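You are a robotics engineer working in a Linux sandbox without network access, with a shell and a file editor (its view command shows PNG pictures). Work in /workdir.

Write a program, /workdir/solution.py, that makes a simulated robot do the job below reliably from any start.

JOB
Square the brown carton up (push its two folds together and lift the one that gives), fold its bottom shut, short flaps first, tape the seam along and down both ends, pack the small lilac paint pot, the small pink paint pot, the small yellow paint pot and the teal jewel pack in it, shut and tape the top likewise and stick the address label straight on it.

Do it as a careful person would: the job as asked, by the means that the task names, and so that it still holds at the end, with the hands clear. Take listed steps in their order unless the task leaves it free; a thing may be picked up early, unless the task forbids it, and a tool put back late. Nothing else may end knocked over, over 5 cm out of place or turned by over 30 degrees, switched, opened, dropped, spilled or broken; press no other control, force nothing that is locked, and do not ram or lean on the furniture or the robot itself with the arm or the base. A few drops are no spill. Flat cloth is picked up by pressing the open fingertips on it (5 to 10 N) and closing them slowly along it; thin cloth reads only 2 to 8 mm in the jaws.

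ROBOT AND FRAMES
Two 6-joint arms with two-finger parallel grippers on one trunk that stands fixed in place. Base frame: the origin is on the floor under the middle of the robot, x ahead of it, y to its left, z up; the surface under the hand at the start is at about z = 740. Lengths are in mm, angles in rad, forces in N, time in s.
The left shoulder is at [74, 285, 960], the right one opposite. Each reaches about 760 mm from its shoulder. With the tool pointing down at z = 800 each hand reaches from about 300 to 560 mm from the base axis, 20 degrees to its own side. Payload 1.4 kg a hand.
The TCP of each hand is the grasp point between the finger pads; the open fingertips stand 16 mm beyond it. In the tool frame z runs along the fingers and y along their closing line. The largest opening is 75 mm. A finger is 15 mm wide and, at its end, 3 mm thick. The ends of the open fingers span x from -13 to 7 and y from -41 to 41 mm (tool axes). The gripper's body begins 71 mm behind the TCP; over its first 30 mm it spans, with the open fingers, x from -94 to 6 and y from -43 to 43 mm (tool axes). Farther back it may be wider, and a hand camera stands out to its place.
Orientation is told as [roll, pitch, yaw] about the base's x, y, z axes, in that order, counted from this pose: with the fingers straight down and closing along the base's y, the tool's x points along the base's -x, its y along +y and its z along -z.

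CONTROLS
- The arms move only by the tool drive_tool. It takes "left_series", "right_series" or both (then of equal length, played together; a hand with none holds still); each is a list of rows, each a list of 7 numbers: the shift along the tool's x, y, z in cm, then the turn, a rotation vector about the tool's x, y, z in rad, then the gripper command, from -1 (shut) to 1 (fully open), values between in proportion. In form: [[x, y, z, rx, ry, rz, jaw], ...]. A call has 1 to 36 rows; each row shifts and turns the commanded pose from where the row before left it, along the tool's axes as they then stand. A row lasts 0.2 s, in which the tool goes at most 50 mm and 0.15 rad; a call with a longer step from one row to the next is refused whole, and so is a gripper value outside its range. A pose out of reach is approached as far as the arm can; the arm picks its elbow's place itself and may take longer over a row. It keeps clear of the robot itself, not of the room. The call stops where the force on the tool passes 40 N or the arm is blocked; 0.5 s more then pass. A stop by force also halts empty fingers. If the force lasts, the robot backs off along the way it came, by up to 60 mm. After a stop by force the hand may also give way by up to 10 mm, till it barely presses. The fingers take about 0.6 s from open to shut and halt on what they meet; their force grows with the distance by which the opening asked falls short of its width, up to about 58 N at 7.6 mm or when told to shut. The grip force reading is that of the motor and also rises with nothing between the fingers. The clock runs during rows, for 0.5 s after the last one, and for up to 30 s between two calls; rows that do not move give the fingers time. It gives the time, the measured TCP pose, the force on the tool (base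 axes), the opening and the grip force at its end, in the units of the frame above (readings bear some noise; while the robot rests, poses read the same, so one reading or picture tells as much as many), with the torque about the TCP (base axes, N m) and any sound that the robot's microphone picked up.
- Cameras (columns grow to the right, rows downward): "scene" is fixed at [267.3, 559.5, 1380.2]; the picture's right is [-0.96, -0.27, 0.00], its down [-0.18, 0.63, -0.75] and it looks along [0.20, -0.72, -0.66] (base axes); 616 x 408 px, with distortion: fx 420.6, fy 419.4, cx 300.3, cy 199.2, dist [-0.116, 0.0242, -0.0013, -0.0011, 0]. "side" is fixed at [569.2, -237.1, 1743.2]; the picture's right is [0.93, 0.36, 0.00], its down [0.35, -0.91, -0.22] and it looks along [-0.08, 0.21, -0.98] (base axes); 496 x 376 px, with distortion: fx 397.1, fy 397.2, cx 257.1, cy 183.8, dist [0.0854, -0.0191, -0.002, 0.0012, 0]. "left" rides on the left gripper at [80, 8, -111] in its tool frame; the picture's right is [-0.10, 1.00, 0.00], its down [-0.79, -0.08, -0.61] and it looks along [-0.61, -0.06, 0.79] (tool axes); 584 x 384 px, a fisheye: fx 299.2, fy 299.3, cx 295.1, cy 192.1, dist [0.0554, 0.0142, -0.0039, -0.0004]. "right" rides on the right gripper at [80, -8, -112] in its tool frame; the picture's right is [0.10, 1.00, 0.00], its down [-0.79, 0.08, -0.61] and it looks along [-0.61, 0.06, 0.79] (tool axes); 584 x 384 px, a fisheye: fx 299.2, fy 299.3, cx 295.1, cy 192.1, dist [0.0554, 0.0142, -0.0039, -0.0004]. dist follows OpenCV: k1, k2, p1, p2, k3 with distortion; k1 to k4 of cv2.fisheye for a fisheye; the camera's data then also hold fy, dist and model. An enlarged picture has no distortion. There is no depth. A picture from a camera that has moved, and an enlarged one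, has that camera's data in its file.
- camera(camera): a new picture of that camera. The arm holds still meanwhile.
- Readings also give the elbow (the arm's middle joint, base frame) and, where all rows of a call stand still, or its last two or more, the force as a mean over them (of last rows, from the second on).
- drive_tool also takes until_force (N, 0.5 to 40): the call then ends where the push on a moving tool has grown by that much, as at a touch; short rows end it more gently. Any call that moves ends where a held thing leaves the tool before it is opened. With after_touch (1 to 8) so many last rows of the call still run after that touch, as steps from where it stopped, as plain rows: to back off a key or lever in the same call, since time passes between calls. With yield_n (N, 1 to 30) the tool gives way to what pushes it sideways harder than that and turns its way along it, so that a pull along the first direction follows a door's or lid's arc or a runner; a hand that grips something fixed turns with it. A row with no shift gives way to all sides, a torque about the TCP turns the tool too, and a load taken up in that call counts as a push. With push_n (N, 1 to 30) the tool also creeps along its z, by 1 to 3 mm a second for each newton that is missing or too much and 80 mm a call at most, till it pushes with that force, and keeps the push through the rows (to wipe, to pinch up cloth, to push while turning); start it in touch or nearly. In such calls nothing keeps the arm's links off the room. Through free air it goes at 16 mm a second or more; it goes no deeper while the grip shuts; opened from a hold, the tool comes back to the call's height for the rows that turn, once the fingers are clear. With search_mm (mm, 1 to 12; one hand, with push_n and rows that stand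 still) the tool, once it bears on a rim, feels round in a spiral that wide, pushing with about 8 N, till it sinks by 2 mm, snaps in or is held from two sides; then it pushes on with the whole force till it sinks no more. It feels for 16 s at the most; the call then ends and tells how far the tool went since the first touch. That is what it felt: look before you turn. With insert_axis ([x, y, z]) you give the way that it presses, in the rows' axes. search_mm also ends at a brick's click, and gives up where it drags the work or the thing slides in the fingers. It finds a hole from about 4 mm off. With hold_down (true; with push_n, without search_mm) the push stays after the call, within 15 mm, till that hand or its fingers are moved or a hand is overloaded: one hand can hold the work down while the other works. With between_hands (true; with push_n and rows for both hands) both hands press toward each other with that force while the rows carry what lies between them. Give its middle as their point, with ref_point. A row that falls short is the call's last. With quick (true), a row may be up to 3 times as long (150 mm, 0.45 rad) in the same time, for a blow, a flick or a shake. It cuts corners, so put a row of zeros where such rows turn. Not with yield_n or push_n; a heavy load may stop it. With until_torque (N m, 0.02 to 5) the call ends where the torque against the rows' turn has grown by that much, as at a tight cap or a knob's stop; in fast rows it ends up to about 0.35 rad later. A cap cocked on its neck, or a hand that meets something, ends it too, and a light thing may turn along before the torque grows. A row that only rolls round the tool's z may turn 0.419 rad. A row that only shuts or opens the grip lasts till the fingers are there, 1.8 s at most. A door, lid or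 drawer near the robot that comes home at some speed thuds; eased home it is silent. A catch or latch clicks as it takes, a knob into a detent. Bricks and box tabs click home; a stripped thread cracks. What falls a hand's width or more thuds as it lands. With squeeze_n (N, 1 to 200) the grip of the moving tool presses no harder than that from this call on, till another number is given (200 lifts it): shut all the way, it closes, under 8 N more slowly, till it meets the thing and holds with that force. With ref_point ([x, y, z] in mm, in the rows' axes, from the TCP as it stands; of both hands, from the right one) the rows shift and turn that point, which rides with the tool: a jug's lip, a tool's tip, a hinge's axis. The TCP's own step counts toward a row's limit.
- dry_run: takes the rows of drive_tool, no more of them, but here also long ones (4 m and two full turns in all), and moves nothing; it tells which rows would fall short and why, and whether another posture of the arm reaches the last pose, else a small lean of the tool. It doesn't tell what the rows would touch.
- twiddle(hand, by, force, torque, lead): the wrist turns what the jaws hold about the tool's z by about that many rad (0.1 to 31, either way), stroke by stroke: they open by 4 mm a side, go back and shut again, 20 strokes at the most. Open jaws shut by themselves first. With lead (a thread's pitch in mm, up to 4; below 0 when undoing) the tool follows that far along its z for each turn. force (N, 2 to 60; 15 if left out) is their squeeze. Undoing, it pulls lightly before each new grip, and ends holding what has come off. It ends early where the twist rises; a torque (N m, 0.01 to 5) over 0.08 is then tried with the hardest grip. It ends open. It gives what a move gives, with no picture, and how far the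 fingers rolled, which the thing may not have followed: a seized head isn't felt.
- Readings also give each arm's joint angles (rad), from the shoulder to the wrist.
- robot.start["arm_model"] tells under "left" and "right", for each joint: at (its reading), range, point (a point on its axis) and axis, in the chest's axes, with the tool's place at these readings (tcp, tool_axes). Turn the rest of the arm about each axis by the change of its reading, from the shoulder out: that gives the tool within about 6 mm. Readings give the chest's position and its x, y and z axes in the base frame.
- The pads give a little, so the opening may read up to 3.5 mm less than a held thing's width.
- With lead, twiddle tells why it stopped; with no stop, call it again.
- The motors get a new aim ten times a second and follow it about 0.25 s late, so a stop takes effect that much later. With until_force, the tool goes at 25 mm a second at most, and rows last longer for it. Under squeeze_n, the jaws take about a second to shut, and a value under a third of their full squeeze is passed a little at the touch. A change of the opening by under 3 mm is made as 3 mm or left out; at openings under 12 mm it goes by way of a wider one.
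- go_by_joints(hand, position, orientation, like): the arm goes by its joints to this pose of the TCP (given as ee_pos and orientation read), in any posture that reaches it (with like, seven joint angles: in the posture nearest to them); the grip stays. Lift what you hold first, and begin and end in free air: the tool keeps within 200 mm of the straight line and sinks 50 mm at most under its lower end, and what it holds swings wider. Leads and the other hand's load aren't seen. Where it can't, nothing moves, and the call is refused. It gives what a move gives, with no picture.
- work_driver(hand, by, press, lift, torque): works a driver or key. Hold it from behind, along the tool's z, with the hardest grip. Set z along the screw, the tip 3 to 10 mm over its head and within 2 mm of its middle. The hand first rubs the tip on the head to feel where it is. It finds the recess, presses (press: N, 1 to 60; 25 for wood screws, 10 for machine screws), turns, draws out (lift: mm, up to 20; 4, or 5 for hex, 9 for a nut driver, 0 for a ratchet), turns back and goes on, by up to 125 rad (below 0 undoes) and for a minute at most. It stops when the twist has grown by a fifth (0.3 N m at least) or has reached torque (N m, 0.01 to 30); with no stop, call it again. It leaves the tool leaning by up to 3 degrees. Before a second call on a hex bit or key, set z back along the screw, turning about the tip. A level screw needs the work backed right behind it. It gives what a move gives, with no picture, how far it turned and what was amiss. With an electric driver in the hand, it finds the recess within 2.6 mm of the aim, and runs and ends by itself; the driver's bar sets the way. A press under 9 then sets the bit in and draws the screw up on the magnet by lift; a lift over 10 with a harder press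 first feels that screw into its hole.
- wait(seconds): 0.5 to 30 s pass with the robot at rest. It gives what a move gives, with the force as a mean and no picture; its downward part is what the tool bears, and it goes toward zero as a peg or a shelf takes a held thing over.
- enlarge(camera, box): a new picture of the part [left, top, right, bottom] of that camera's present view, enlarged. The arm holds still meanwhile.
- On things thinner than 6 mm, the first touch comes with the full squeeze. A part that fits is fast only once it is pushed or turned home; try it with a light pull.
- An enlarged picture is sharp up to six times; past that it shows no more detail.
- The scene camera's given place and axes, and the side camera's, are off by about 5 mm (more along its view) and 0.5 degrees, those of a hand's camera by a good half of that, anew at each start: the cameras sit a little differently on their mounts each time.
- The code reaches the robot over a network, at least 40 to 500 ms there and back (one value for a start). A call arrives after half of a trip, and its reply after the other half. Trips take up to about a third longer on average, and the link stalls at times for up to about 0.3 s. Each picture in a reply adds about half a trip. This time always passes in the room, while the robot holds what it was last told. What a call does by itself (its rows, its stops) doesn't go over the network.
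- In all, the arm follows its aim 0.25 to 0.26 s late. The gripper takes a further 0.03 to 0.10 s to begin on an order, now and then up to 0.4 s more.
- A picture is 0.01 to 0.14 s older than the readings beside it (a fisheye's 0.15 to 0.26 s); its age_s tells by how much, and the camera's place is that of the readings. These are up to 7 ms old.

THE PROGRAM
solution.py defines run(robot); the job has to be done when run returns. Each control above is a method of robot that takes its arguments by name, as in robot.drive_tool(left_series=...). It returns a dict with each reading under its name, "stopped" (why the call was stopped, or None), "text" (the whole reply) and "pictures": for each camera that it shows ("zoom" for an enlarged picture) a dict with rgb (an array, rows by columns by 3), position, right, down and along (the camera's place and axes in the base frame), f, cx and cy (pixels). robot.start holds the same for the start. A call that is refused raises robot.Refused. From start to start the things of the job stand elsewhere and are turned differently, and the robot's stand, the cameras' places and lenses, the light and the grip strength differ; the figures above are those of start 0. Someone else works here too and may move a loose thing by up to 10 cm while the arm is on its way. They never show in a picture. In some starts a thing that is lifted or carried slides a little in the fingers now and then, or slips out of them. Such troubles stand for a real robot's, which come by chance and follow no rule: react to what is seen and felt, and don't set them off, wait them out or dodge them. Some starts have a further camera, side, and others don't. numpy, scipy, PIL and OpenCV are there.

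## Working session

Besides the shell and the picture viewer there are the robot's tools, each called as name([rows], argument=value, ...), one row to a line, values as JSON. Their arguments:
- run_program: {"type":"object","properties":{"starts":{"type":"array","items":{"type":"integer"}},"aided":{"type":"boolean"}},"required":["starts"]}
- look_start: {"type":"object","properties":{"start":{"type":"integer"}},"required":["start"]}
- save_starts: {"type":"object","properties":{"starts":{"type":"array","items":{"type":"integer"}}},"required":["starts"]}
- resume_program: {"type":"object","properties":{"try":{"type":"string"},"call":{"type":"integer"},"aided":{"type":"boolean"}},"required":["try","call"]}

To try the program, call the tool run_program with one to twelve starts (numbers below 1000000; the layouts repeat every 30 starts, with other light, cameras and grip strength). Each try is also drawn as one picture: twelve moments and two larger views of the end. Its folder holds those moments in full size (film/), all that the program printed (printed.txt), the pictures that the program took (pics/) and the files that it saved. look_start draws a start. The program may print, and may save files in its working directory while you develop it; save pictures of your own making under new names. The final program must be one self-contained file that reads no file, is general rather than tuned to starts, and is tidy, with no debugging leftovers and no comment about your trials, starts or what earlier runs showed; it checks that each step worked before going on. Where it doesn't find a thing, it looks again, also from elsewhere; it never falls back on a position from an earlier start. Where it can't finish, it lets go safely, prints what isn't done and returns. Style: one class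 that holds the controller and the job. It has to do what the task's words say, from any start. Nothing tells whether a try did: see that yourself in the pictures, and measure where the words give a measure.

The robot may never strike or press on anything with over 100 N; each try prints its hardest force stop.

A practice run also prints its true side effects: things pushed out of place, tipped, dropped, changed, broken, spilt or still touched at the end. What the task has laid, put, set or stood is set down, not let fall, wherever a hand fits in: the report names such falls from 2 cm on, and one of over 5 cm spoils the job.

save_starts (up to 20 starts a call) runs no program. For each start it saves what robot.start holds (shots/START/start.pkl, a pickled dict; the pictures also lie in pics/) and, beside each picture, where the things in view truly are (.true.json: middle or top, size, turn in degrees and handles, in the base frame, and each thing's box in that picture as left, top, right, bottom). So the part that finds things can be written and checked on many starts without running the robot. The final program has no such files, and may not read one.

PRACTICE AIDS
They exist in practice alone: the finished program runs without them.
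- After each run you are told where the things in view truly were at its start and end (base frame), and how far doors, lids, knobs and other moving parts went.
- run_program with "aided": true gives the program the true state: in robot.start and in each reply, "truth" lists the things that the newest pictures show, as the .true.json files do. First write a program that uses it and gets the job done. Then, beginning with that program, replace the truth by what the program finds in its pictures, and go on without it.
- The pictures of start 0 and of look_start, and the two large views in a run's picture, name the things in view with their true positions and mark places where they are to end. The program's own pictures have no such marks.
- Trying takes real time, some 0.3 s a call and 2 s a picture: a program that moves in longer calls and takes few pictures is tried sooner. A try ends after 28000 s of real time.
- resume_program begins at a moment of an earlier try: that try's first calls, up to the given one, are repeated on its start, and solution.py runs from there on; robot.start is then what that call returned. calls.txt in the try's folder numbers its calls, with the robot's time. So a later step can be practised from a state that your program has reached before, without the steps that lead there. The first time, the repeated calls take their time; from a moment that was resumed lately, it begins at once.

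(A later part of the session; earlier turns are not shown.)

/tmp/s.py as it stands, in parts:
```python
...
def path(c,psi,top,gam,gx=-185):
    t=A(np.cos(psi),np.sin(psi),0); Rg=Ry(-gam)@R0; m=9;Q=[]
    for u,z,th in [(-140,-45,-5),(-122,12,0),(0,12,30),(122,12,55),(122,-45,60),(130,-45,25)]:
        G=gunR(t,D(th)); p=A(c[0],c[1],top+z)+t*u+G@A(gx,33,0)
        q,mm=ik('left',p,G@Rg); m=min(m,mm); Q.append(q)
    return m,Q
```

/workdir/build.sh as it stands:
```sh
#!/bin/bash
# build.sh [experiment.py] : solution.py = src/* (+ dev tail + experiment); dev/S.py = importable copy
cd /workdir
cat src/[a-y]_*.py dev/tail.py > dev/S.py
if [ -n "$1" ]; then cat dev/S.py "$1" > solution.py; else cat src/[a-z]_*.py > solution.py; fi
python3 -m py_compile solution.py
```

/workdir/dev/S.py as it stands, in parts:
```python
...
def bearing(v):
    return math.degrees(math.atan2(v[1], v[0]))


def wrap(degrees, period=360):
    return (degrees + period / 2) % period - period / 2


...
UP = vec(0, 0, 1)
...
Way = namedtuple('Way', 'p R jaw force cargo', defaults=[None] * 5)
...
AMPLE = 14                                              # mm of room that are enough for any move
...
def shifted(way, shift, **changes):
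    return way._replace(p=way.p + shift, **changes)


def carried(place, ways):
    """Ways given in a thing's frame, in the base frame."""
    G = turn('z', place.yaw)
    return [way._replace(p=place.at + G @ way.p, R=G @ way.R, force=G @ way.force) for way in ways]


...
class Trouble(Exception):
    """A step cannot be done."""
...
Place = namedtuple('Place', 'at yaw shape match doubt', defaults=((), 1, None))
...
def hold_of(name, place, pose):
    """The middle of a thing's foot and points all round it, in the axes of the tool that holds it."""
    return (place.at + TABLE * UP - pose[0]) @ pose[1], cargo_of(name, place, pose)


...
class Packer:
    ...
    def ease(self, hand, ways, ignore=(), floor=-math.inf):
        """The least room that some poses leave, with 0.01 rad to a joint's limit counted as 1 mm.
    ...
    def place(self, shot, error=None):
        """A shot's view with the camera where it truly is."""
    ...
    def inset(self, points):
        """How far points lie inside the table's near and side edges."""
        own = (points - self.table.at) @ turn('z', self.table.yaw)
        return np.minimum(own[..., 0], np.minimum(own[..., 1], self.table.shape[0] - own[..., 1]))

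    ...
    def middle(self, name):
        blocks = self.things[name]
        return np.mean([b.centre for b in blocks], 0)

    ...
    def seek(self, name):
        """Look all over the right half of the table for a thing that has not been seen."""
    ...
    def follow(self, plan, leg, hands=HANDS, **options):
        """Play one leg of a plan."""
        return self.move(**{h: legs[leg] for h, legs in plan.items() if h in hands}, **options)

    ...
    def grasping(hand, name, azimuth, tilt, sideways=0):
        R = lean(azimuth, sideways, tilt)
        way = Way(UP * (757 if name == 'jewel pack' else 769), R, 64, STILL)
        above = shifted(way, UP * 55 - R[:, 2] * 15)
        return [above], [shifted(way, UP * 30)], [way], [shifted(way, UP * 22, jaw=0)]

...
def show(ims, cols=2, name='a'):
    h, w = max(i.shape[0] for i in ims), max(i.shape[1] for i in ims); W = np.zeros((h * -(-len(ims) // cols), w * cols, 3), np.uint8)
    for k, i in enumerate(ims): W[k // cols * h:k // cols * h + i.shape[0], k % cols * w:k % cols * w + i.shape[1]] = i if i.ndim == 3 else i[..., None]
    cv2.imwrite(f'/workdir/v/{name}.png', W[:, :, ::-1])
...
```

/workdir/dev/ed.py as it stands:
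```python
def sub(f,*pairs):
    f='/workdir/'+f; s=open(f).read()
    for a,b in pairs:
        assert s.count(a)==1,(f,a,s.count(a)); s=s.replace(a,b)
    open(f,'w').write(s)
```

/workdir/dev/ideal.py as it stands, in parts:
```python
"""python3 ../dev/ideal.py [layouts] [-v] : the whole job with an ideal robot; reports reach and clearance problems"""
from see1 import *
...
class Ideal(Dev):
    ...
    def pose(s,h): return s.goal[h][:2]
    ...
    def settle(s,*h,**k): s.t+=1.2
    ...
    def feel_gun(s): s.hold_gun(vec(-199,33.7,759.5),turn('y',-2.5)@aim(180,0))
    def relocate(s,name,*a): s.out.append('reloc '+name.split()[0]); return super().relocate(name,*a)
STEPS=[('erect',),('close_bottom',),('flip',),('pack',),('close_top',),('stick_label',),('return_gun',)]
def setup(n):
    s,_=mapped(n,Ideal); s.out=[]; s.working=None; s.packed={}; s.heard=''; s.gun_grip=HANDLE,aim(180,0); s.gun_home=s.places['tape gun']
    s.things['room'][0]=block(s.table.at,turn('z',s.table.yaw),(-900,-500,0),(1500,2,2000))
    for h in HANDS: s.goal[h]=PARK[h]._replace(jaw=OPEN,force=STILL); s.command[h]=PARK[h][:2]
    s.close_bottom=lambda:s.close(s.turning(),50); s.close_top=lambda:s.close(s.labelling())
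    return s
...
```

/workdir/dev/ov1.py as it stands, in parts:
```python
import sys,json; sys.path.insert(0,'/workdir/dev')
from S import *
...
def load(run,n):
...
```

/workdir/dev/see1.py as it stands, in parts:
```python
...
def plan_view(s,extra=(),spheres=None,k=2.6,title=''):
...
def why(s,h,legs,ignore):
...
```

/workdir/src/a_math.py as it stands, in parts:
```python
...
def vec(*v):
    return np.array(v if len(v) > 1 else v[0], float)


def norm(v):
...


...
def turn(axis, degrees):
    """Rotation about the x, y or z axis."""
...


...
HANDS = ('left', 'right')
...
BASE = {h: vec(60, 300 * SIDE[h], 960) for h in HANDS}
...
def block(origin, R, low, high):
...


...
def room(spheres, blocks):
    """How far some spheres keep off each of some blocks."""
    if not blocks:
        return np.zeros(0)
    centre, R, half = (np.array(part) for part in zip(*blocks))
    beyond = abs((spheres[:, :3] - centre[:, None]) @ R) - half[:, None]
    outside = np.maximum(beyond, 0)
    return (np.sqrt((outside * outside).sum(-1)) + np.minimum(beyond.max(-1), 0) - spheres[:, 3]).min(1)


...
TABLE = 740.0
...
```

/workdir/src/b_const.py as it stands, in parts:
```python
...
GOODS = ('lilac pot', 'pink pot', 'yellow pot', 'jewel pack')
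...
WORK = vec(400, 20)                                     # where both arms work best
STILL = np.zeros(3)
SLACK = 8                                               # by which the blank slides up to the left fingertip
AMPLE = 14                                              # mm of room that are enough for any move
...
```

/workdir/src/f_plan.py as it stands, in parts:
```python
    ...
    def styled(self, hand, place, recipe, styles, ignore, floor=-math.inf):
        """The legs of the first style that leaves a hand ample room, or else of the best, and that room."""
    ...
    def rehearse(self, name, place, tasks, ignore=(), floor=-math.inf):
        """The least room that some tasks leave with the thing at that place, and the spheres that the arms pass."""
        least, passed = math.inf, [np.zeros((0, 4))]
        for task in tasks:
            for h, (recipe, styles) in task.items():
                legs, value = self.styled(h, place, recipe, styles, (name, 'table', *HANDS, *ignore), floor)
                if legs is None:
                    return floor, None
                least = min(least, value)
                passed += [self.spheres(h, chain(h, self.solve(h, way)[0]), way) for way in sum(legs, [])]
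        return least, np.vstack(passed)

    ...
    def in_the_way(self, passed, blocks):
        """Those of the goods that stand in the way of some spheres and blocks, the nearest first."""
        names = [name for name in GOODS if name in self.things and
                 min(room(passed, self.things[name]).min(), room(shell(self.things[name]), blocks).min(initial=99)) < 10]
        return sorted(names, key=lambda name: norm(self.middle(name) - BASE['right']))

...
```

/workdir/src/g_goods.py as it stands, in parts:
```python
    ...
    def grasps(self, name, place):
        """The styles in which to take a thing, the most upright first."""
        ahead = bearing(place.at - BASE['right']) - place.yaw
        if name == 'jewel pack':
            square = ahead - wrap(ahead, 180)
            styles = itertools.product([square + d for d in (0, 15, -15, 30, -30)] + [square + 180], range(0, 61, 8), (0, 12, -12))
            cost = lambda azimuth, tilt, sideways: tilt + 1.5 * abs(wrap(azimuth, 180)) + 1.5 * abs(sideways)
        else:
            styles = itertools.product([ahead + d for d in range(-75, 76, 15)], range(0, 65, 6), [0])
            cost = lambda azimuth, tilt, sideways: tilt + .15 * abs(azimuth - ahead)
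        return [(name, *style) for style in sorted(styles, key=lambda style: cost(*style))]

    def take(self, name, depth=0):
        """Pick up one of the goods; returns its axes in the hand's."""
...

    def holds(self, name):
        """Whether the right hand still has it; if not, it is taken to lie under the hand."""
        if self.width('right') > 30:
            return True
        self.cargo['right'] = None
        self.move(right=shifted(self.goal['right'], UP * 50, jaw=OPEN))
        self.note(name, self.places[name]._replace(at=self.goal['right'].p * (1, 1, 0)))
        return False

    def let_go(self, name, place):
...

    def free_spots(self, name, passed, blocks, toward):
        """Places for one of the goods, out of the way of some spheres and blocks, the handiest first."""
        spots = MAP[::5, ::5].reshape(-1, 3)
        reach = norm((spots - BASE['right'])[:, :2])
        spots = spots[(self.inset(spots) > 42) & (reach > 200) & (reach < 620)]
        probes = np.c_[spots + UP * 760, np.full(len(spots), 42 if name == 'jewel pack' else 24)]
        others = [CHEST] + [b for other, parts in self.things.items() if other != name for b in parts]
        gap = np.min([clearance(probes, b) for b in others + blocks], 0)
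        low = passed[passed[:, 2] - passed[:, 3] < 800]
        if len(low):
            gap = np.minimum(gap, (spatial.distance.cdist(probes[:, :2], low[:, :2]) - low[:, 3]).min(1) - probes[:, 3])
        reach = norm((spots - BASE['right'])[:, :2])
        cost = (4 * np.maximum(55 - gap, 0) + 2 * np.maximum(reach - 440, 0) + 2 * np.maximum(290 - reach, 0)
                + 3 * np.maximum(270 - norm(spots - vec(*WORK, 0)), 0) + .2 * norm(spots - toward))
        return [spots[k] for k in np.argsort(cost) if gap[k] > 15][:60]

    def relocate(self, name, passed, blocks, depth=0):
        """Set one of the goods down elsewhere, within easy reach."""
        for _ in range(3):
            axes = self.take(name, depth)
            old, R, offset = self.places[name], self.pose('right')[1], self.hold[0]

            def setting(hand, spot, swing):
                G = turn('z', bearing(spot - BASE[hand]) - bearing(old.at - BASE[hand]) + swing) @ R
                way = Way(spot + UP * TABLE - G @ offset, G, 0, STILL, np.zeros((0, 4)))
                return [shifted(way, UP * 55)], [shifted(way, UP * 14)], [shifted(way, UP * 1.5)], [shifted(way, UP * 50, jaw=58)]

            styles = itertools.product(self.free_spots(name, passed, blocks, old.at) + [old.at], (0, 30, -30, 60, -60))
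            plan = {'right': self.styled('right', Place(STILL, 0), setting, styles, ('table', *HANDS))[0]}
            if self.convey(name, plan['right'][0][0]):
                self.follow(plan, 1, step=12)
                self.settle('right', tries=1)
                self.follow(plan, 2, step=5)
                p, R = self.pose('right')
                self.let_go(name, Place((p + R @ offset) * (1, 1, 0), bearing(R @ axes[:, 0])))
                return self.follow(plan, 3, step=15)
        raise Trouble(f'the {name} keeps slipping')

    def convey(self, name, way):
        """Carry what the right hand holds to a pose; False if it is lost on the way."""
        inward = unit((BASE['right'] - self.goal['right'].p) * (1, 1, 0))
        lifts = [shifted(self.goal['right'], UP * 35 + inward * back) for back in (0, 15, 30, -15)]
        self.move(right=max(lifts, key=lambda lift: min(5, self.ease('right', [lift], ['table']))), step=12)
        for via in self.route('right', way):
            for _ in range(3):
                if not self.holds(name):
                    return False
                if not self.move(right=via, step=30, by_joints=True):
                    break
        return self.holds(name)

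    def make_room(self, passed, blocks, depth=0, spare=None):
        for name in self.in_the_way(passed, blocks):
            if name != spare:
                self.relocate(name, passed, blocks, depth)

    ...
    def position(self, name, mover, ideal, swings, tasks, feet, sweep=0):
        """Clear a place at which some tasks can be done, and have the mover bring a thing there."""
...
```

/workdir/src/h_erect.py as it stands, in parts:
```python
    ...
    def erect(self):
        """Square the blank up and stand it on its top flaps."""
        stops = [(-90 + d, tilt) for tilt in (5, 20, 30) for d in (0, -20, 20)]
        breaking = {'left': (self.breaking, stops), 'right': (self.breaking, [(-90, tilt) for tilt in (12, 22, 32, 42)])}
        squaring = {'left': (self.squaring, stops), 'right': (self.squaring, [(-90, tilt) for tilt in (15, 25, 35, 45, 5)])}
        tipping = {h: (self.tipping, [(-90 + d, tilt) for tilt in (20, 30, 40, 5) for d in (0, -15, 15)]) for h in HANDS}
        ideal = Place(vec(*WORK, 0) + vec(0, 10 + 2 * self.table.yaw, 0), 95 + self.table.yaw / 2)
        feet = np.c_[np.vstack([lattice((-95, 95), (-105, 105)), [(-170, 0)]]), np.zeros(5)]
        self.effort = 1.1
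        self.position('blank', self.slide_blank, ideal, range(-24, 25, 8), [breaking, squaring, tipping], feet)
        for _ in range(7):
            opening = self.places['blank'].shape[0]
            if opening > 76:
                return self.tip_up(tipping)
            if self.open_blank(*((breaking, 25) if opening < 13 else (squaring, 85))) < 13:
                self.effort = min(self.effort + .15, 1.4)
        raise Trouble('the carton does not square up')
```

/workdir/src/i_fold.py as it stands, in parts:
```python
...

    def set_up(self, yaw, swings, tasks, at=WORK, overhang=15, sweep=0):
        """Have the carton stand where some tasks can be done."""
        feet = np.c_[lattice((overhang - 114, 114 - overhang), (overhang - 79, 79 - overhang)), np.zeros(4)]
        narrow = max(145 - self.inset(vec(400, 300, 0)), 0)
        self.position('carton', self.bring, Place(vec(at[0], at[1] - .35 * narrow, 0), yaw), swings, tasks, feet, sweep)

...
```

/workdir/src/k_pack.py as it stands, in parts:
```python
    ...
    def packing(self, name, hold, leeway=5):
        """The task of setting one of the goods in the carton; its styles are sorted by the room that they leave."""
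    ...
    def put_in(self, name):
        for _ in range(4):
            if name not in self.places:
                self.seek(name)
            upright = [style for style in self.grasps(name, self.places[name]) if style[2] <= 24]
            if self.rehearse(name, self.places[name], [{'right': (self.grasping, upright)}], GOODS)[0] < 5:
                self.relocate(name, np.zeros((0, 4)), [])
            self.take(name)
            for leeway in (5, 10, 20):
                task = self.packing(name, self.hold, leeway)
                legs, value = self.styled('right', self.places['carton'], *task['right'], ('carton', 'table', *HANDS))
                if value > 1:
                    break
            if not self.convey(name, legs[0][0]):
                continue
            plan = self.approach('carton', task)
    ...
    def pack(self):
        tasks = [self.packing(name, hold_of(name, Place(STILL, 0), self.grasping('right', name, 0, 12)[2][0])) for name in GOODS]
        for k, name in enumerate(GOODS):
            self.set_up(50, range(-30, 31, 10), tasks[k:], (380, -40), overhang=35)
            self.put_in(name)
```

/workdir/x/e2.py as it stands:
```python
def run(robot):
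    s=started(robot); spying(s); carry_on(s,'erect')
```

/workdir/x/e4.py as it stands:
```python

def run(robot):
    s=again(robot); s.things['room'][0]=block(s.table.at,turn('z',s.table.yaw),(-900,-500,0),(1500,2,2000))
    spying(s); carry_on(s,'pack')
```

```bash
cd /workdir && cat > /tmp/ed1.py <<'E'
import sys; sys.path.insert(0,'/workdir/dev')
from ed import sub
sub('src/i_fold.py',("""        narrow = max(145 - self.inset(vec(400, 300, 0)), 0)
        self.position('carton', self.bring, Place(vec(at[0], at[1] - .35 * narrow, 0), yaw), swings, tasks, feet, sweep)""",
"""        self.position('carton', self.bring, self.usual(at, yaw), swings, tasks, feet, sweep)"""),
("""    def set_up(self, yaw""","""    def usual(self, at, yaw):
        \"\"\"A place for the carton, moved to the right where the table leaves the tape gun little room.\"\"\"
        return Place(vec(*at, 0) - vec(0, .35, 0) * max(145 - self.inset(vec(400, 300, 0)), 0), yaw)

    def set_up(self, yaw"""))
sub('src/b_const.py',("STILL = np.zeros(3)\n","PACKING = vec(380, -40)                                 # where the right hand gets upright into the carton\nSTILL = np.zeros(3)\nNOTHING = np.zeros((0, 4))\n"))
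sub('src/f_plan.py',("math.inf, [np.zeros((0, 4))]","math.inf, [NOTHING]"))
sub('src/g_goods.py',("range(0, 61, 8), (0, 12, -12))","range(-24, 61, 8), (0, 12, -12))"),
("cost = lambda azimuth, tilt, sideways: tilt + 1.5 * abs(wrap","cost = lambda azimuth, tilt, sideways: max(tilt, -2 * tilt) + 1.5 * abs(wrap"),
("range(0, 65, 6), [0])","range(-18, 65, 6), [0])"),
("cost = lambda azimuth, tilt, sideways: tilt + .15","cost = lambda azimuth, tilt, sideways: max(tilt, -2 * tilt) + .15"),
("G, 0, STILL, np.zeros((0, 4)))","G, 0, STILL, NOTHING)"),
("""            plan = {'right': self.styled('right', Place(STILL, 0), setting, styles, ('table', *HANDS))[0]}
""","""            with self.reserving(blocks):
                plan = {'right': self.styled('right', Place(STILL, 0), setting, styles, ('table', *HANDS))[0]}
"""),
("""    def make_room(self,""","""    @contextlib.contextmanager
    def reserving(self, blocks):
        self.things['reserved'] = blocks
        yield
        del self.things['reserved']

    def handy(self, name, need):
        \"\"\"Whether one of the goods can be taken with the hand nearly upright.\"\"\"
        upright = [style for style in self.grasps(name, self.places[name]) if -10 < style[2] <= 24]
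        return self.rehearse(name, self.places[name], [{'right': (self.grasping, upright)}], (*GOODS, 'blank'), need)[0] > need

    def gather(self):
        \"\"\"While the blank lies flat, move those of the goods that would be hard to get at beside the standing carton.\"\"\"
        places = self.usual(PACKING + (0, 1.6 * self.table.yaw), 50 - self.table.yaw / 2), self.usual(WORK + (25, 0), 25)
        blocks = [block(place.at, turn('z', place.yaw), (-120, -85, TABLE), (120, 85, 920)) for place in places]
        for name in sorted(GOODS, key=lambda name: norm(self.middle(name) - BASE['right'])):
            with self.reserving(blocks):
                handy = self.handy(name, 9) and name not in self.in_the_way(NOTHING, blocks)
            if not handy:
                self.relocate(name, NOTHING, blocks)

    def make_room(self,"""),
("min(room(passed, self.things[name]).min(),","min(room(passed, self.things[name]).min(),") if 0 else ("    def holds(self, name):","    def holds(self, name):"))
sub('src/a_math.py',("""    if not blocks:
        return np.zeros(0)
""","""    if not blocks or not len(spheres):
        return np.full(len(blocks), math.inf)
"""))
sub('src/k_pack.py',("""            upright = [style for style in self.grasps(name, self.places[name]) if style[2] <= 24]
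            if self.rehearse(name, self.places[name], [{'right': (self.grasping, upright)}], GOODS)[0] < 5:
                self.relocate(name, np.zeros((0, 4)), [])
""","""            if not self.handy(name, 4):
                self.relocate(name, NOTHING, [])
"""),("tasks[k:], (380, -40), overhang","tasks[k:], PACKING, overhang"))
sub('src/h_erect.py',("""        self.position('blank', self.slide_blank, ideal, range(-24, 25, 8), [breaking, squaring, tipping], feet)
""","""        for step in (self.gather, None):
            self.position('blank', self.slide_blank, ideal, range(-24, 25, 8), [breaking, squaring, tipping], feet)
            if step:
                step()
"""))
sub('dev/ideal.py',("s.out.append('reloc '+name.split()[0]); return super().relocate(name,*a)","p=s.places[name]; r=super().relocate(name,*a); s.out.append('reloc '+name.split()[0]+'(%d %d>%d %d)'%(*p.at[:2],*s.places[name].at[:2])); return r"))
E
python3 /tmp/ed1.py && ./build.sh x/e4.py && cd v && export OMP_NUM_THREADS=1 OPENBLAS_NUM_THREADS=1 && timeout 560 python3 ../dev/ideal.py 0 1 2 3 4 5 6 7 8 9 10 11 12 13 24 | sed 's/ cpu[0-9]*//g; s/  */ /g' | cut -c1-600
```

```text
== 0: sim 1056 21: erect(400 30 103°)14; reloc lilac(460 -258>460 -380); reloc yellow(529 -183>460 -300); horts(400 20 90°)14; longs(400 20 25°)14; 0.8; h_gun(408 464 70°)14; pack(380 -40 50°)13; horts(400 20 90°)14; longs(425 20 25°)13; 0.6
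== 1: sim 1033 26: erect(400 -19 87°)13; reloc pink(356 -227>300 -460); horts(400 3 90°)14; longs(400 28 25°)14; 0.8; h_gun(408 415 70°)14; pack(380 -57 50°)14; horts(400 3 90°)14; longs(425 28 25°)12; 0.6; !stick_label[2] r:cmdarm-1
== 2: sim 1050 34: erect(400 -68 111°)10; reloc yellow(332 -301>300 -480); horts(400 -17 90°)14; longs(375 8 19°)14; 0.7; h_gun(358 365 70°)8; !tape_seam l:carton-40; pack(380 -77 50°)14; horts(400 -17 90°)14; longs(425 33 25°)14; 0.6; !stick_label[1] l:cmdarm-1; !stick_label[2] r:cmdarm-1
== 3: sim 1033 31: erect(425 -19 95°)12; reloc pink(308 -103>380 -460); horts(400 3 90°)14; longs(400 3 19°)14; 0.7; h_gun(408 415 70°)14; pack(380 -57 50°)14; horts(400 3 90°)14; longs(425 3 25°)7; 0.6; longs(425 3 25°)7 stay; tape(425 3 25°)7 stay
== 4: sim 1178 22: erect(400 120 118°)9; reloc pink(517 -125>540 -200); reloc jewel(702 -155>640 -140); reloc jewel(640 -140>640 -140); !take[2] r:table-6; !grip r:table-6; reloc lilac(753 -102>300 260); reloc lilac(300 260>660 -300); horts(425 45 90°)14; longs(400 70 25°)14; 0.8; h_gun(360 528 85°)14; pack(380 35 30°)14; reloc lilac(660 -300>460 -120); horts(425 45 90°)14; 0.4; longs(425 45 25°)14; 0.6
== 5: sim 1096 34: erect(425 31 95°)13; reloc yellow(341 -266>360 -340); reloc pink(471 -241>420 -420); reloc jewel(259 -111>260 -400); horts(400 20 90°)14; longs(400 20 25°)14; 0.8; h_gun(408 465 70°)14; pack(355 -40 50°)14; horts(400 20 90°)14; longs(425 20 25°)6; 0.6; longs(425 20 25°)6 stay; !fold_longs[4] l:cmdarm-1 r:cmdarm-1; tape(425 20 25°)6 stay
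== 6: sim 1175 21: erect(375 120 110°)7; reloc jewel(528 -150>560 -220); erect(425 120 118°)14; reloc yellow(657 -214>640 -280); reloc pink(706 -60>300 260); reloc pink(300 260>240 220); horts(425 45 90°)14; longs(400 70 25°)14; 0.8; h_gun(360 528 85°)14; reloc pink(240 220>480 -140); pack(380 35 30°)14; horts(425 45 90°)14; 0.4; longs(425 45 25°)13; 0.6
== 7: sim 1062 22: erect(375 56 95°)14; reloc yellow(516 -479>300 -360); reloc pink(644 -294>460 -440); horts(400 4 90°)14; longs(400 4 19°)14; 0.7; !fold_longs[4] l:cmdarm-0 r:cmdarm-0; h_gun(408 414 70°)14; pack(380 -56 50°)14; horts(400 4 90°)14; longs(450 4 25°)10; 0.6
== 8: sim 1083 26: erect(400 5 103°)12; reloc lilac(391 -262>320 -400); reloc yellow(267 -148>360 -340); reloc jewel(438 -359>420 -400); horts(400 19 90°)14; longs(400 19 25°)14; 0.8; h_gun(408 464 70°)14; pack(355 -41 50°)14; horts(400 19 90°)14; longs(425 19 25°)11; 0.6
== 9: sim 1039 25: erect(350 -20 87°)12; reloc jewel(286 -304>380 -440); reloc lilac(571 -403>500 -420); longs(400 26 25°)14; 0.7; h_gun(408 414 78°)14; pack(380 -59 50°)14; horts(400 1 90°)14; longs(425 26 25°)12; 0.6
== 10: sim 1013 24: erect(450 56 119°)8; erect(450 56 119°)8 stay; horts(400 2 90°)14; longs(425 27 25°)14; 0.8; h_gun(433 414 70°)14; pack(405 -83 40°)14; horts(400 2 90°)14; !fold_shorts[3] l:cmdarm-1 r:cmdarm-1; longs(425 2 25°)10; 0.6
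== 11: sim 1016 28: erect(350 -21 103°)10; reloc lilac(273 -182>340 -460); longs(400 27 25°)14; 0.7; h_gun(409 413 70°)14; !swing_gun l:room-11; pack(380 -58 50°)14; horts(400 2 90°)14; longs(400 52 31°)13; 0.7; !swing_gun l:room-11
== 12: sim 101 8: erect(325 144 93°)-7; reloc pink(462 -84>520 -180); !slide_blank[2] r:table-4; !slide_blank[3] r:table-4; erect(400 120 93°)14; reloc lilac(599 -68>580 -240); FAILED erect Trouble('the right hand cannot get at the yellow pot') [('relocate', 1397), ('take', 1342), ('approach', 33), ('approach', 1282)]
== 13: sim 1084 24: erect(400 5 95°)14; reloc lilac(339 -239>500 -420); reloc pink(616 -152>500 -300); horts(400 19 90°)14; longs(400 19 25°)14; 0.8; h_gun(408 464 70°)14; pack(355 -41 50°)14; reloc pink(500 -300>480 -240); horts(400 19 90°)14; longs(425 19 25°)7; 0.6; longs(425 19 25°)7 stay; tape(425 19 25°)7 stay
== 24: sim 997 15: reloc yellow(295 -182>380 -320); horts(400 20 90°)14; longs(400 20 25°)14; 0.8; h_gun(408 465 70°)14; pack(355 -40 50°)14; horts(400 20 90°)14; longs(425 20 25°)11; 0.6
```

```bash
cd /workdir/v && export OMP_NUM_THREADS=1 OPENBLAS_NUM_THREADS=1 && cat > t1.py <<'E'
import sys; sys.path.insert(0,'../dev')
from ideal import *
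ims=[]
for n in (4,6,12,15):
    s=setup(n)
    places = s.usual(PACKING + (0, 1.6 * s.table.yaw), 50 - s.table.yaw / 2), s.usual(WORK + (25, 0), 25)
    blocks = [block(place.at, turn('z', place.yaw), (-120, -85, TABLE), (120, 85, 920)) for place in places]
    im=plan_view(s,blocks,k=2.2,title=n)
    for r in (450,550,650): cv2.circle(im,(int((680+300)/2.2),int((900-60)/2.2)),int(r/2.2),(200,200,200),1)
    ims.append(im)
show(ims,2)
E
python3 t1.py
```

```text
(no output)
```

View /workdir/v/a.png

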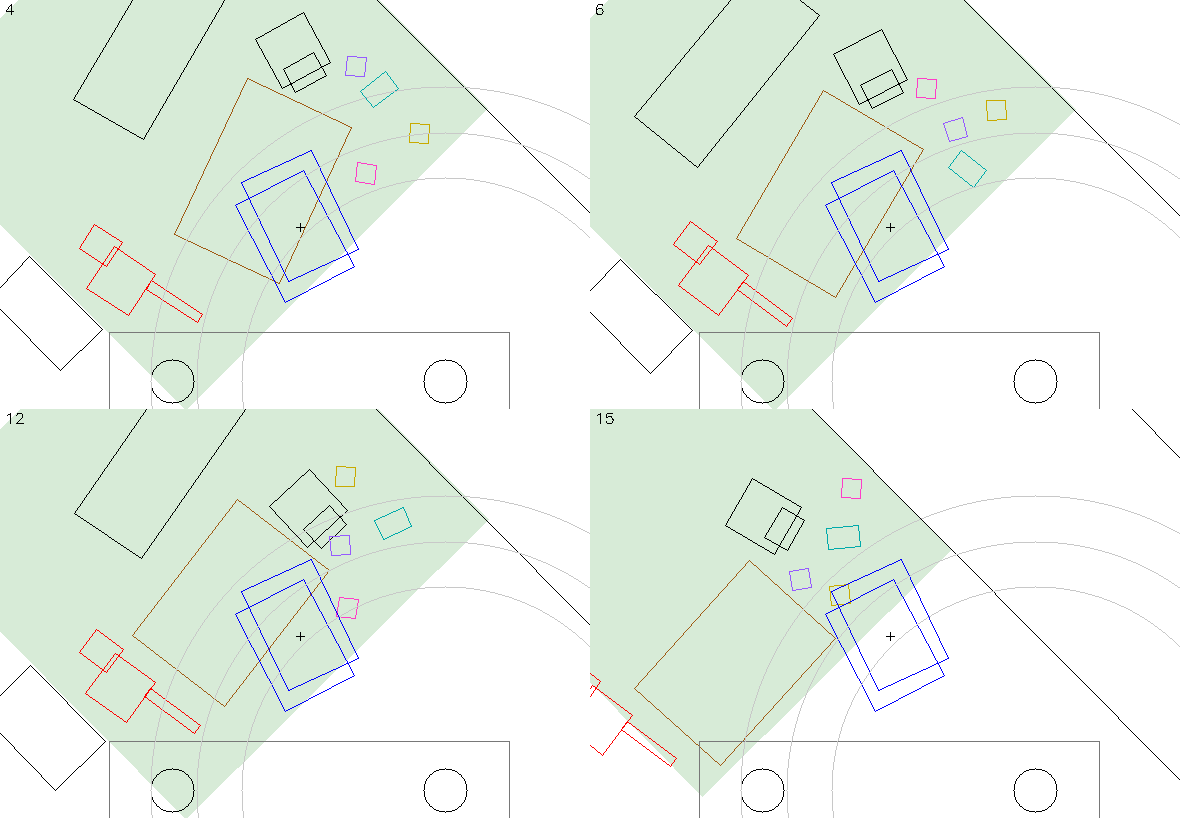

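```bash
cd /workdir/v && export OMP_NUM_THREADS=1 OPENBLAS_NUM_THREADS=1 && cat > t1.py <<'E'
import sys; sys.path.insert(0,'../dev')
from ideal import *
for n,name in ((12,'yellow pot'),(4,'lilac pot'),(4,'jewel pack')):
    s=setup(n); pl=s.places[name]; out=[]
    for st in s.grasps(name,pl):
        legs=[carried(pl,l) for l in s.grasping('right',*st)]
        v=s.ease('right',sum(legs,[]),(name,'table',*HANDS,*GOODS))
        out.append((v,st,legs))
    out.sort(key=lambda o:-o[0])
    for v,st,legs in out[:4]: print(n,name,'%.0f'%v,np.round(st[1:]),'rel az %.0f'%wrap(st[1]+pl.yaw-bearing(pl.at-BASE['right'])),why(s,'right',legs,(name,'table',*HANDS,*GOODS)))
import json,glob
for n in range(30):
    f=glob.glob(f'../shots/{n}/pics/*side.true.json') or glob.glob(f'../shots/{n}/*side*.true.json')
    if not f: print(n,'none'); continue
    T=json.load(open(f[0])); T=T if isinstance(T,list) else T.get('things',T)
    r=[(t['name'].split()[1],round(norm((vec(t['centre'])-BASE['right'])[:2]))) for t in T if 'pot' in t['name'] or 'jewel' in t['name']]
    if max(x[1] for x in r)>620: print(n,r)
E
python3 t1.py
```

```text
12 yellow pot -103 [20. 60.  0.] rel az 0 5:labe@0 -11:labe@0 -33:labe@0 -3:labe@0
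12 yellow pot -109 [35. 60.  0.] rel az 15 4:reach@0 -10:labe@0 -21:labe@0 -8:reach@0
12 yellow pot -109 [ 5. 60.  0.] rel az -15 4:reach@0 -11:labe@0 -33:labe@0 -11:labe@0
12 yellow pot -120 [20. 54.  0.] rel az 0 -10:reach@0 -20:reach@0 -28:labe@0 -19:reach@0
4 lilac pot -6 [ 5. 60.  0.] rel az -15 13:reach@0 2:reach@0 -6:tabl@0 2:reach@0
4 lilac pot -7 [20. 60.  0.] rel az 0 20:reach@0 8:reach@0 -7:tabl@0 8:reach@0
4 lilac pot -7 [35. 60.  0.] rel az 15 14:reach@0 2:reach@0 -7:tabl@0 2:reach@0
4 lilac pot -110 [20. 54.  0.] rel az 0 0:reach@0 -10:reach@0 -10:reach@0 -10:reach@0
4 jewel pack 12 [-150.   48.   12.] rel az -34 39:reach@0 31:reach@0 12:tabl@0 32:reach@0
4 jewel pack 9 [-150.   40.   12.] rel az -34 14:reach@0 9:reach@0 10:reach@0 9:reach@0
4 jewel pack 7 [-150.   48.    0.] rel az -34 12:reach@0 7:reach@0 8:reach@0 8:reach@0
4 jewel pack -1 [-165.   48.   12.] rel az -49 18:reach@0 13:reach@0 -1:blan@0 13:reach@0
4 [('lilac', 724), ('pink', 493), ('yellow', 550), ('jewel', 660)]
6 [('lilac', 586), ('pink', 692), ('yellow', 607), ('jewel', 496)]
12 [('lilac', 593), ('pink', 462), ('yellow', 731), ('jewel', 605)]
14 [('lilac', 655), ('pink', 562), ('yellow', 680), ('jewel', 492)]
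15 [('lilac', 697), ('pink', 779), ('yellow', 610), ('jewel', 700)]
21 [('lilac', 585), ('pink', 694), ('yellow', 600), ('jewel', 551)]
```

```bash
cd /workdir && cat > /tmp/ed1.py <<'E'
import sys; sys.path.insert(0,'/workdir/dev')
from ed import sub
sub('src/g_goods.py',("""    def handy(self, name, need):
        \"\"\"Whether one of the goods can be taken with the hand nearly upright.\"\"\"
        upright = [style for style in self.grasps(name, self.places[name]) if -10 < style[2] <= 24]
        return self.rehearse(name, self.places[name], [{'right': (self.grasping, upright)}], (*GOODS, 'blank'), need)[0] > need
""","""    def access(self, name, tilt=90):
        \"\"\"The room that there is to take one of the goods with the hand tilted by no more than so much.\"\"\"
        styles = [style for style in self.grasps(name, self.places[name]) if style[2] <= tilt]
        return self.rehearse(name, self.places[name], [{'right': (self.grasping, styles)}], (*GOODS, 'blank'))[0]
"""),
("""                handy = self.handy(name, 9) and name not in self.in_the_way(NOTHING, blocks)
            if not handy:
""","""                later = self.access(name)
            if later < min(self.access(name) - 3, 9) or name in self.in_the_way(NOTHING, blocks):
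"""),
("range(-18, 65, 6), [0])","range(-18, 65, 6), (0, 15, -15))"),
("max(tilt, -2 * tilt) + .15 * abs(azimuth - ahead)","max(tilt, -2 * tilt) + .15 * abs(azimuth - ahead) + 5 * abs(sideways)"))
sub('src/k_pack.py',("if not self.handy(name, 4):","if self.access(name, 24) < 5:"))
E
python3 /tmp/ed1.py && ./build.sh x/e4.py && cd v && export OMP_NUM_THREADS=1 OPENBLAS_NUM_THREADS=1 && timeout 560 python3 ../dev/ideal.py 0 2 4 5 6 8 9 12 13 24 | sed 's/ cpu[0-9]*//g; s/  */ /g' | cut -c1-600
```

```text
== 0: sim 1056 20: erect(400 30 103°)14; reloc lilac(460 -258>460 -380); reloc yellow(529 -183>460 -300); horts(400 20 90°)14; longs(400 20 25°)14; 0.8; h_gun(408 464 70°)14; pack(380 -40 50°)13; horts(400 20 90°)14; longs(425 20 25°)13; 0.6
== 2: sim 1050 31: erect(400 -68 111°)10; reloc yellow(332 -301>300 -480); horts(400 -17 90°)14; longs(375 8 19°)14; 0.7; h_gun(358 365 70°)8; !tape_seam l:carton-40; pack(380 -77 50°)14; horts(400 -17 90°)14; longs(425 33 25°)14; 0.6; !stick_label[1] l:cmdarm-1; !stick_label[2] r:cmdarm-1
== 4: sim 1107 20: erect(400 120 118°)9; reloc pink(517 -125>540 -200); horts(425 45 90°)14; longs(400 70 25°)14; 0.8; h_gun(360 528 85°)14; pack(380 35 30°)14; reloc jewel(702 -155>460 -120); !take[2] r:table-6; !grip r:table-6; reloc lilac(753 -102>240 260); horts(425 45 90°)14; 0.4; longs(425 45 25°)14; 0.6
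== 5: sim 1095 32: erect(425 31 95°)13; reloc yellow(341 -266>360 -340); reloc pink(471 -241>460 -340); reloc jewel(259 -111>320 -420); horts(400 20 90°)14; longs(400 20 25°)14; 0.8; h_gun(408 465 70°)14; pack(355 -40 50°)14; horts(400 20 90°)14; longs(425 20 25°)6; 0.6; longs(425 20 25°)6 stay; !fold_longs[4] l:cmdarm-1 r:cmdarm-1; tape(425 20 25°)6 stay
== 6: sim 1094 19: erect(375 120 110°)7; reloc jewel(528 -150>560 -220); erect(425 120 118°)14; horts(425 45 90°)14; longs(400 70 25°)14; 0.8; h_gun(360 528 85°)14; pack(380 35 30°)14; reloc pink(706 -60>220 240); horts(425 45 90°)14; 0.4; longs(425 45 25°)13; 0.6
== 8: sim 1059 24: erect(400 5 103°)12; reloc lilac(391 -262>340 -380); reloc yellow(267 -148>380 -320); horts(400 19 90°)14; longs(400 19 25°)14; 0.8; h_gun(408 464 70°)14; pack(355 -41 50°)14; horts(400 19 90°)14; longs(425 19 25°)11; 0.6
== 9: sim 1009 22: erect(350 -20 87°)12; reloc jewel(286 -304>380 -440); longs(400 26 25°)14; 0.7; h_gun(408 414 78°)14; pack(380 -59 50°)14; horts(400 1 90°)14; longs(425 26 25°)12; 0.6
== 12: sim 659 14: erect(325 144 93°)-7; reloc pink(462 -84>520 -180); !slide_blank[2] r:table-4; !slide_blank[3] r:table-4; erect(400 120 93°)14; horts(400 45 95°)14; longs(400 45 25°)13; 0.7; h_gun(360 528 85°)14; pack(380 35 30°)14; !grip r:pink pot-4; reloc lilac(599 -68>580 -240); FAILED pack Trouble('the right hand cannot get at the yellow pot') [('relocate', 1397), ('take', 1342), ('approach', 33), ('approach', 1282)]
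== 13: sim 1029 21: erect(400 5 95°)14; reloc lilac(339 -239>500 -420); horts(400 19 90°)14; longs(400 19 25°)14; 0.8; h_gun(408 464 70°)14; pack(355 -41 50°)14; horts(400 19 90°)14; longs(425 19 25°)7; 0.6; longs(425 19 25°)7 stay; tape(425 19 25°)7 stay
== 24: sim 998 14: horts(400 20 90°)14; longs(400 20 25°)14; 0.8; h_gun(408 465 70°)14; pack(380 -40 40°)14; reloc yellow(295 -182>340 -300); horts(400 20 90°)14; longs(425 20 25°)11; 0.6
```

```bash
cd /workdir && cat > /tmp/ed1.py <<'E'
import sys,re; sys.path.insert(0,'/workdir/dev')
from ed import sub
t=open('src/g_goods.py').read()
a=t.index("    def relocate("); b=t.index("    def convey(")
t=t[:a]+'''    def setting(self, name, passed, blocks):
        """The legs by which the right hand sets what it holds down at the best free spot."""
        old, R, best, least = self.places[name].at, self.pose('right')[1], None, math.inf
        for (cost, spot), swing in itertools.product(self.free_spots(name, passed, blocks, old) + [(900, old)], (0, 30, -30, 60, -60)):
            G = turn('z', bearing(spot - BASE['right']) - bearing(old - BASE['right']) + swing) @ R
            way = Way(spot + UP * TABLE - G @ self.hold[0], G, 0, STILL, NOTHING)
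            ways = shifted(way, UP * 55), shifted(way, UP * 14), shifted(way, UP * 1.5), shifted(way, UP * 50, jaw=58)
            floor = AMPLE - (least - cost) / 20
            with self.reserving(blocks):
                value = min(AMPLE, self.ease('right', [ways[0], ways[1]._replace(jaw=58), ways[3]], ('table', *HANDS), floor))
            if value > floor:
                best, least = [[way] for way in ways], cost + 20 * (AMPLE - value)
        return best

    def relocate(self, name, passed, blocks, depth=0):
        """Set one of the goods down elsewhere, within easy reach."""
        for _ in range(3):
            axes = self.take(name, depth)
            plan = {'right': self.setting(name, passed, blocks)}
            if self.convey(name, plan['right'][0][0]):
                self.follow(plan, 1, step=12)
                self.settle('right', tries=1)
                self.follow(plan, 2, step=5)
                p, R = self.pose('right')
                self.let_go(name, Place((p + R @ self.hold[0]) * (1, 1, 0), bearing(R @ axes[:, 0])))
                return self.follow(plan, 3, step=15)
        raise Trouble(f'the {name} keeps slipping')

'''+t[b:]
t=t.replace("return [spots[k] for k in np.argsort(cost) if gap[k] > 15][:60]","return [(cost[k], spots[k]) for k in np.argsort(cost) if gap[k] > 15][:60]")
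t=t.replace("""Places for one of the goods, out of the way of some spheres and blocks, the handiest first.""","""Places for one of the goods, out of the way of some spheres and blocks, each after its cost.""")
open('src/g_goods.py','w').write(t)
sub('src/k_pack.py',("""        tasks = [self.packing(name, hold_of(name, Place(STILL, 0), self.grasping('right', name, 0, 12)[2][0])) for name in GOODS]
        for k, name in enumerate(GOODS):
            self.set_up(50, range(-30, 31, 10), tasks[k:], PACKING, overhang=35)
            self.put_in(name)
""","""        tasks = {name: self.packing(name, hold_of(name, Place(STILL, 0), self.grasping('right', name, 0, 12)[2][0])) for name in GOODS}
        while tasks:
            self.set_up(50, range(-30, 31, 10), list(tasks.values()), PACKING, overhang=35)
            name = min(tasks, key=lambda name: norm(self.places[name].at - BASE['right']))
            self.put_in(name)
            del tasks[name]
"""),("""            if name not in self.places:
                self.seek(name)
""",""))
E
python3 /tmp/ed1.py && ./build.sh x/e4.py && cd v && export OMP_NUM_THREADS=1 OPENBLAS_NUM_THREADS=1 && timeout 560 python3 ../dev/ideal.py 0 4 5 6 8 9 12 13 | sed 's/ cpu[0-9]*//g; s/  */ /g' | cut -c1-600
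```

```text
== 0: sim 1053 20: erect(400 30 103°)14; reloc lilac(460 -258>460 -380); reloc yellow(529 -183>460 -300); horts(400 20 90°)14; longs(400 20 25°)14; 0.8; h_gun(408 464 70°)14; pack(380 -40 50°)13; horts(400 20 90°)14; longs(425 20 25°)13; 0.6
== 4: sim 1092 19: erect(400 120 118°)9; reloc pink(517 -125>540 -200); horts(425 45 90°)14; longs(400 70 25°)14; 0.8; h_gun(360 528 85°)14; pack(380 35 30°)14; reloc jewel(702 -155>540 -200); !take[2] r:table-6; !grip r:table-6; reloc lilac(753 -102>540 -200); horts(425 45 90°)14; 0.4; longs(425 45 25°)14; 0.6
== 5: sim 1098 34: erect(425 31 95°)13; reloc yellow(341 -266>360 -340); reloc pink(471 -241>420 -420); reloc jewel(259 -111>300 -420); horts(400 20 90°)14; longs(400 20 25°)14; 0.8; h_gun(408 465 70°)14; pack(355 -40 50°)14; horts(400 20 90°)14; longs(425 20 25°)6; 0.6; longs(425 20 25°)6 stay; !fold_longs[4] l:cmdarm-1 r:cmdarm-1; tape(425 20 25°)6 stay
== 6: sim 1082 19: erect(375 120 110°)7; reloc jewel(528 -150>560 -220); erect(425 120 118°)14; horts(425 45 90°)14; longs(400 70 25°)14; 0.8; h_gun(360 528 85°)14; pack(380 35 30°)14; reloc pink(706 -60>540 -200); horts(425 45 90°)14; 0.4; longs(425 45 25°)13; 0.6
== 8: sim 1059 26: erect(400 5 103°)12; reloc lilac(391 -262>340 -420); reloc yellow(267 -148>360 -340); horts(400 19 90°)14; longs(400 19 25°)14; 0.8; h_gun(408 464 70°)14; pack(355 -41 50°)14; horts(400 19 90°)14; longs(425 19 25°)11; 0.6
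== 9: sim 1010 25: erect(350 -20 87°)12; reloc jewel(286 -304>380 -440); longs(400 26 25°)14; 0.7; h_gun(408 414 78°)14; pack(380 -59 50°)14; horts(400 1 90°)14; longs(425 26 25°)12; 0.6
== 12: sim 702 16: erect(325 144 93°)-7; reloc pink(462 -84>540 -200); !slide_blank[2] r:table-4; !slide_blank[3] r:table-4; erect(400 94 101°)14; horts(400 45 95°)14; longs(400 45 25°)13; 0.7; h_gun(360 528 85°)14; pack(380 35 30°)14; reloc lilac(599 -68>540 -200); FAILED pack Trouble('the right hand cannot get at the yellow pot') [('relocate', 1411), ('take', 1342), ('approach', 33), ('approach', 1282)]
== 13: sim 1028 24: erect(400 5 95°)14; reloc lilac(339 -239>500 -420); horts(400 19 90°)14; longs(400 19 25°)14; 0.8; h_gun(408 464 70°)14; pack(355 -41 50°)14; horts(400 19 90°)14; longs(425 19 25°)7; 0.6; longs(425 19 25°)7 stay; tape(425 19 25°)7 stay
```

```bash
cd /workdir && ./build.sh x/e2.py
```

```text
(no output)
```

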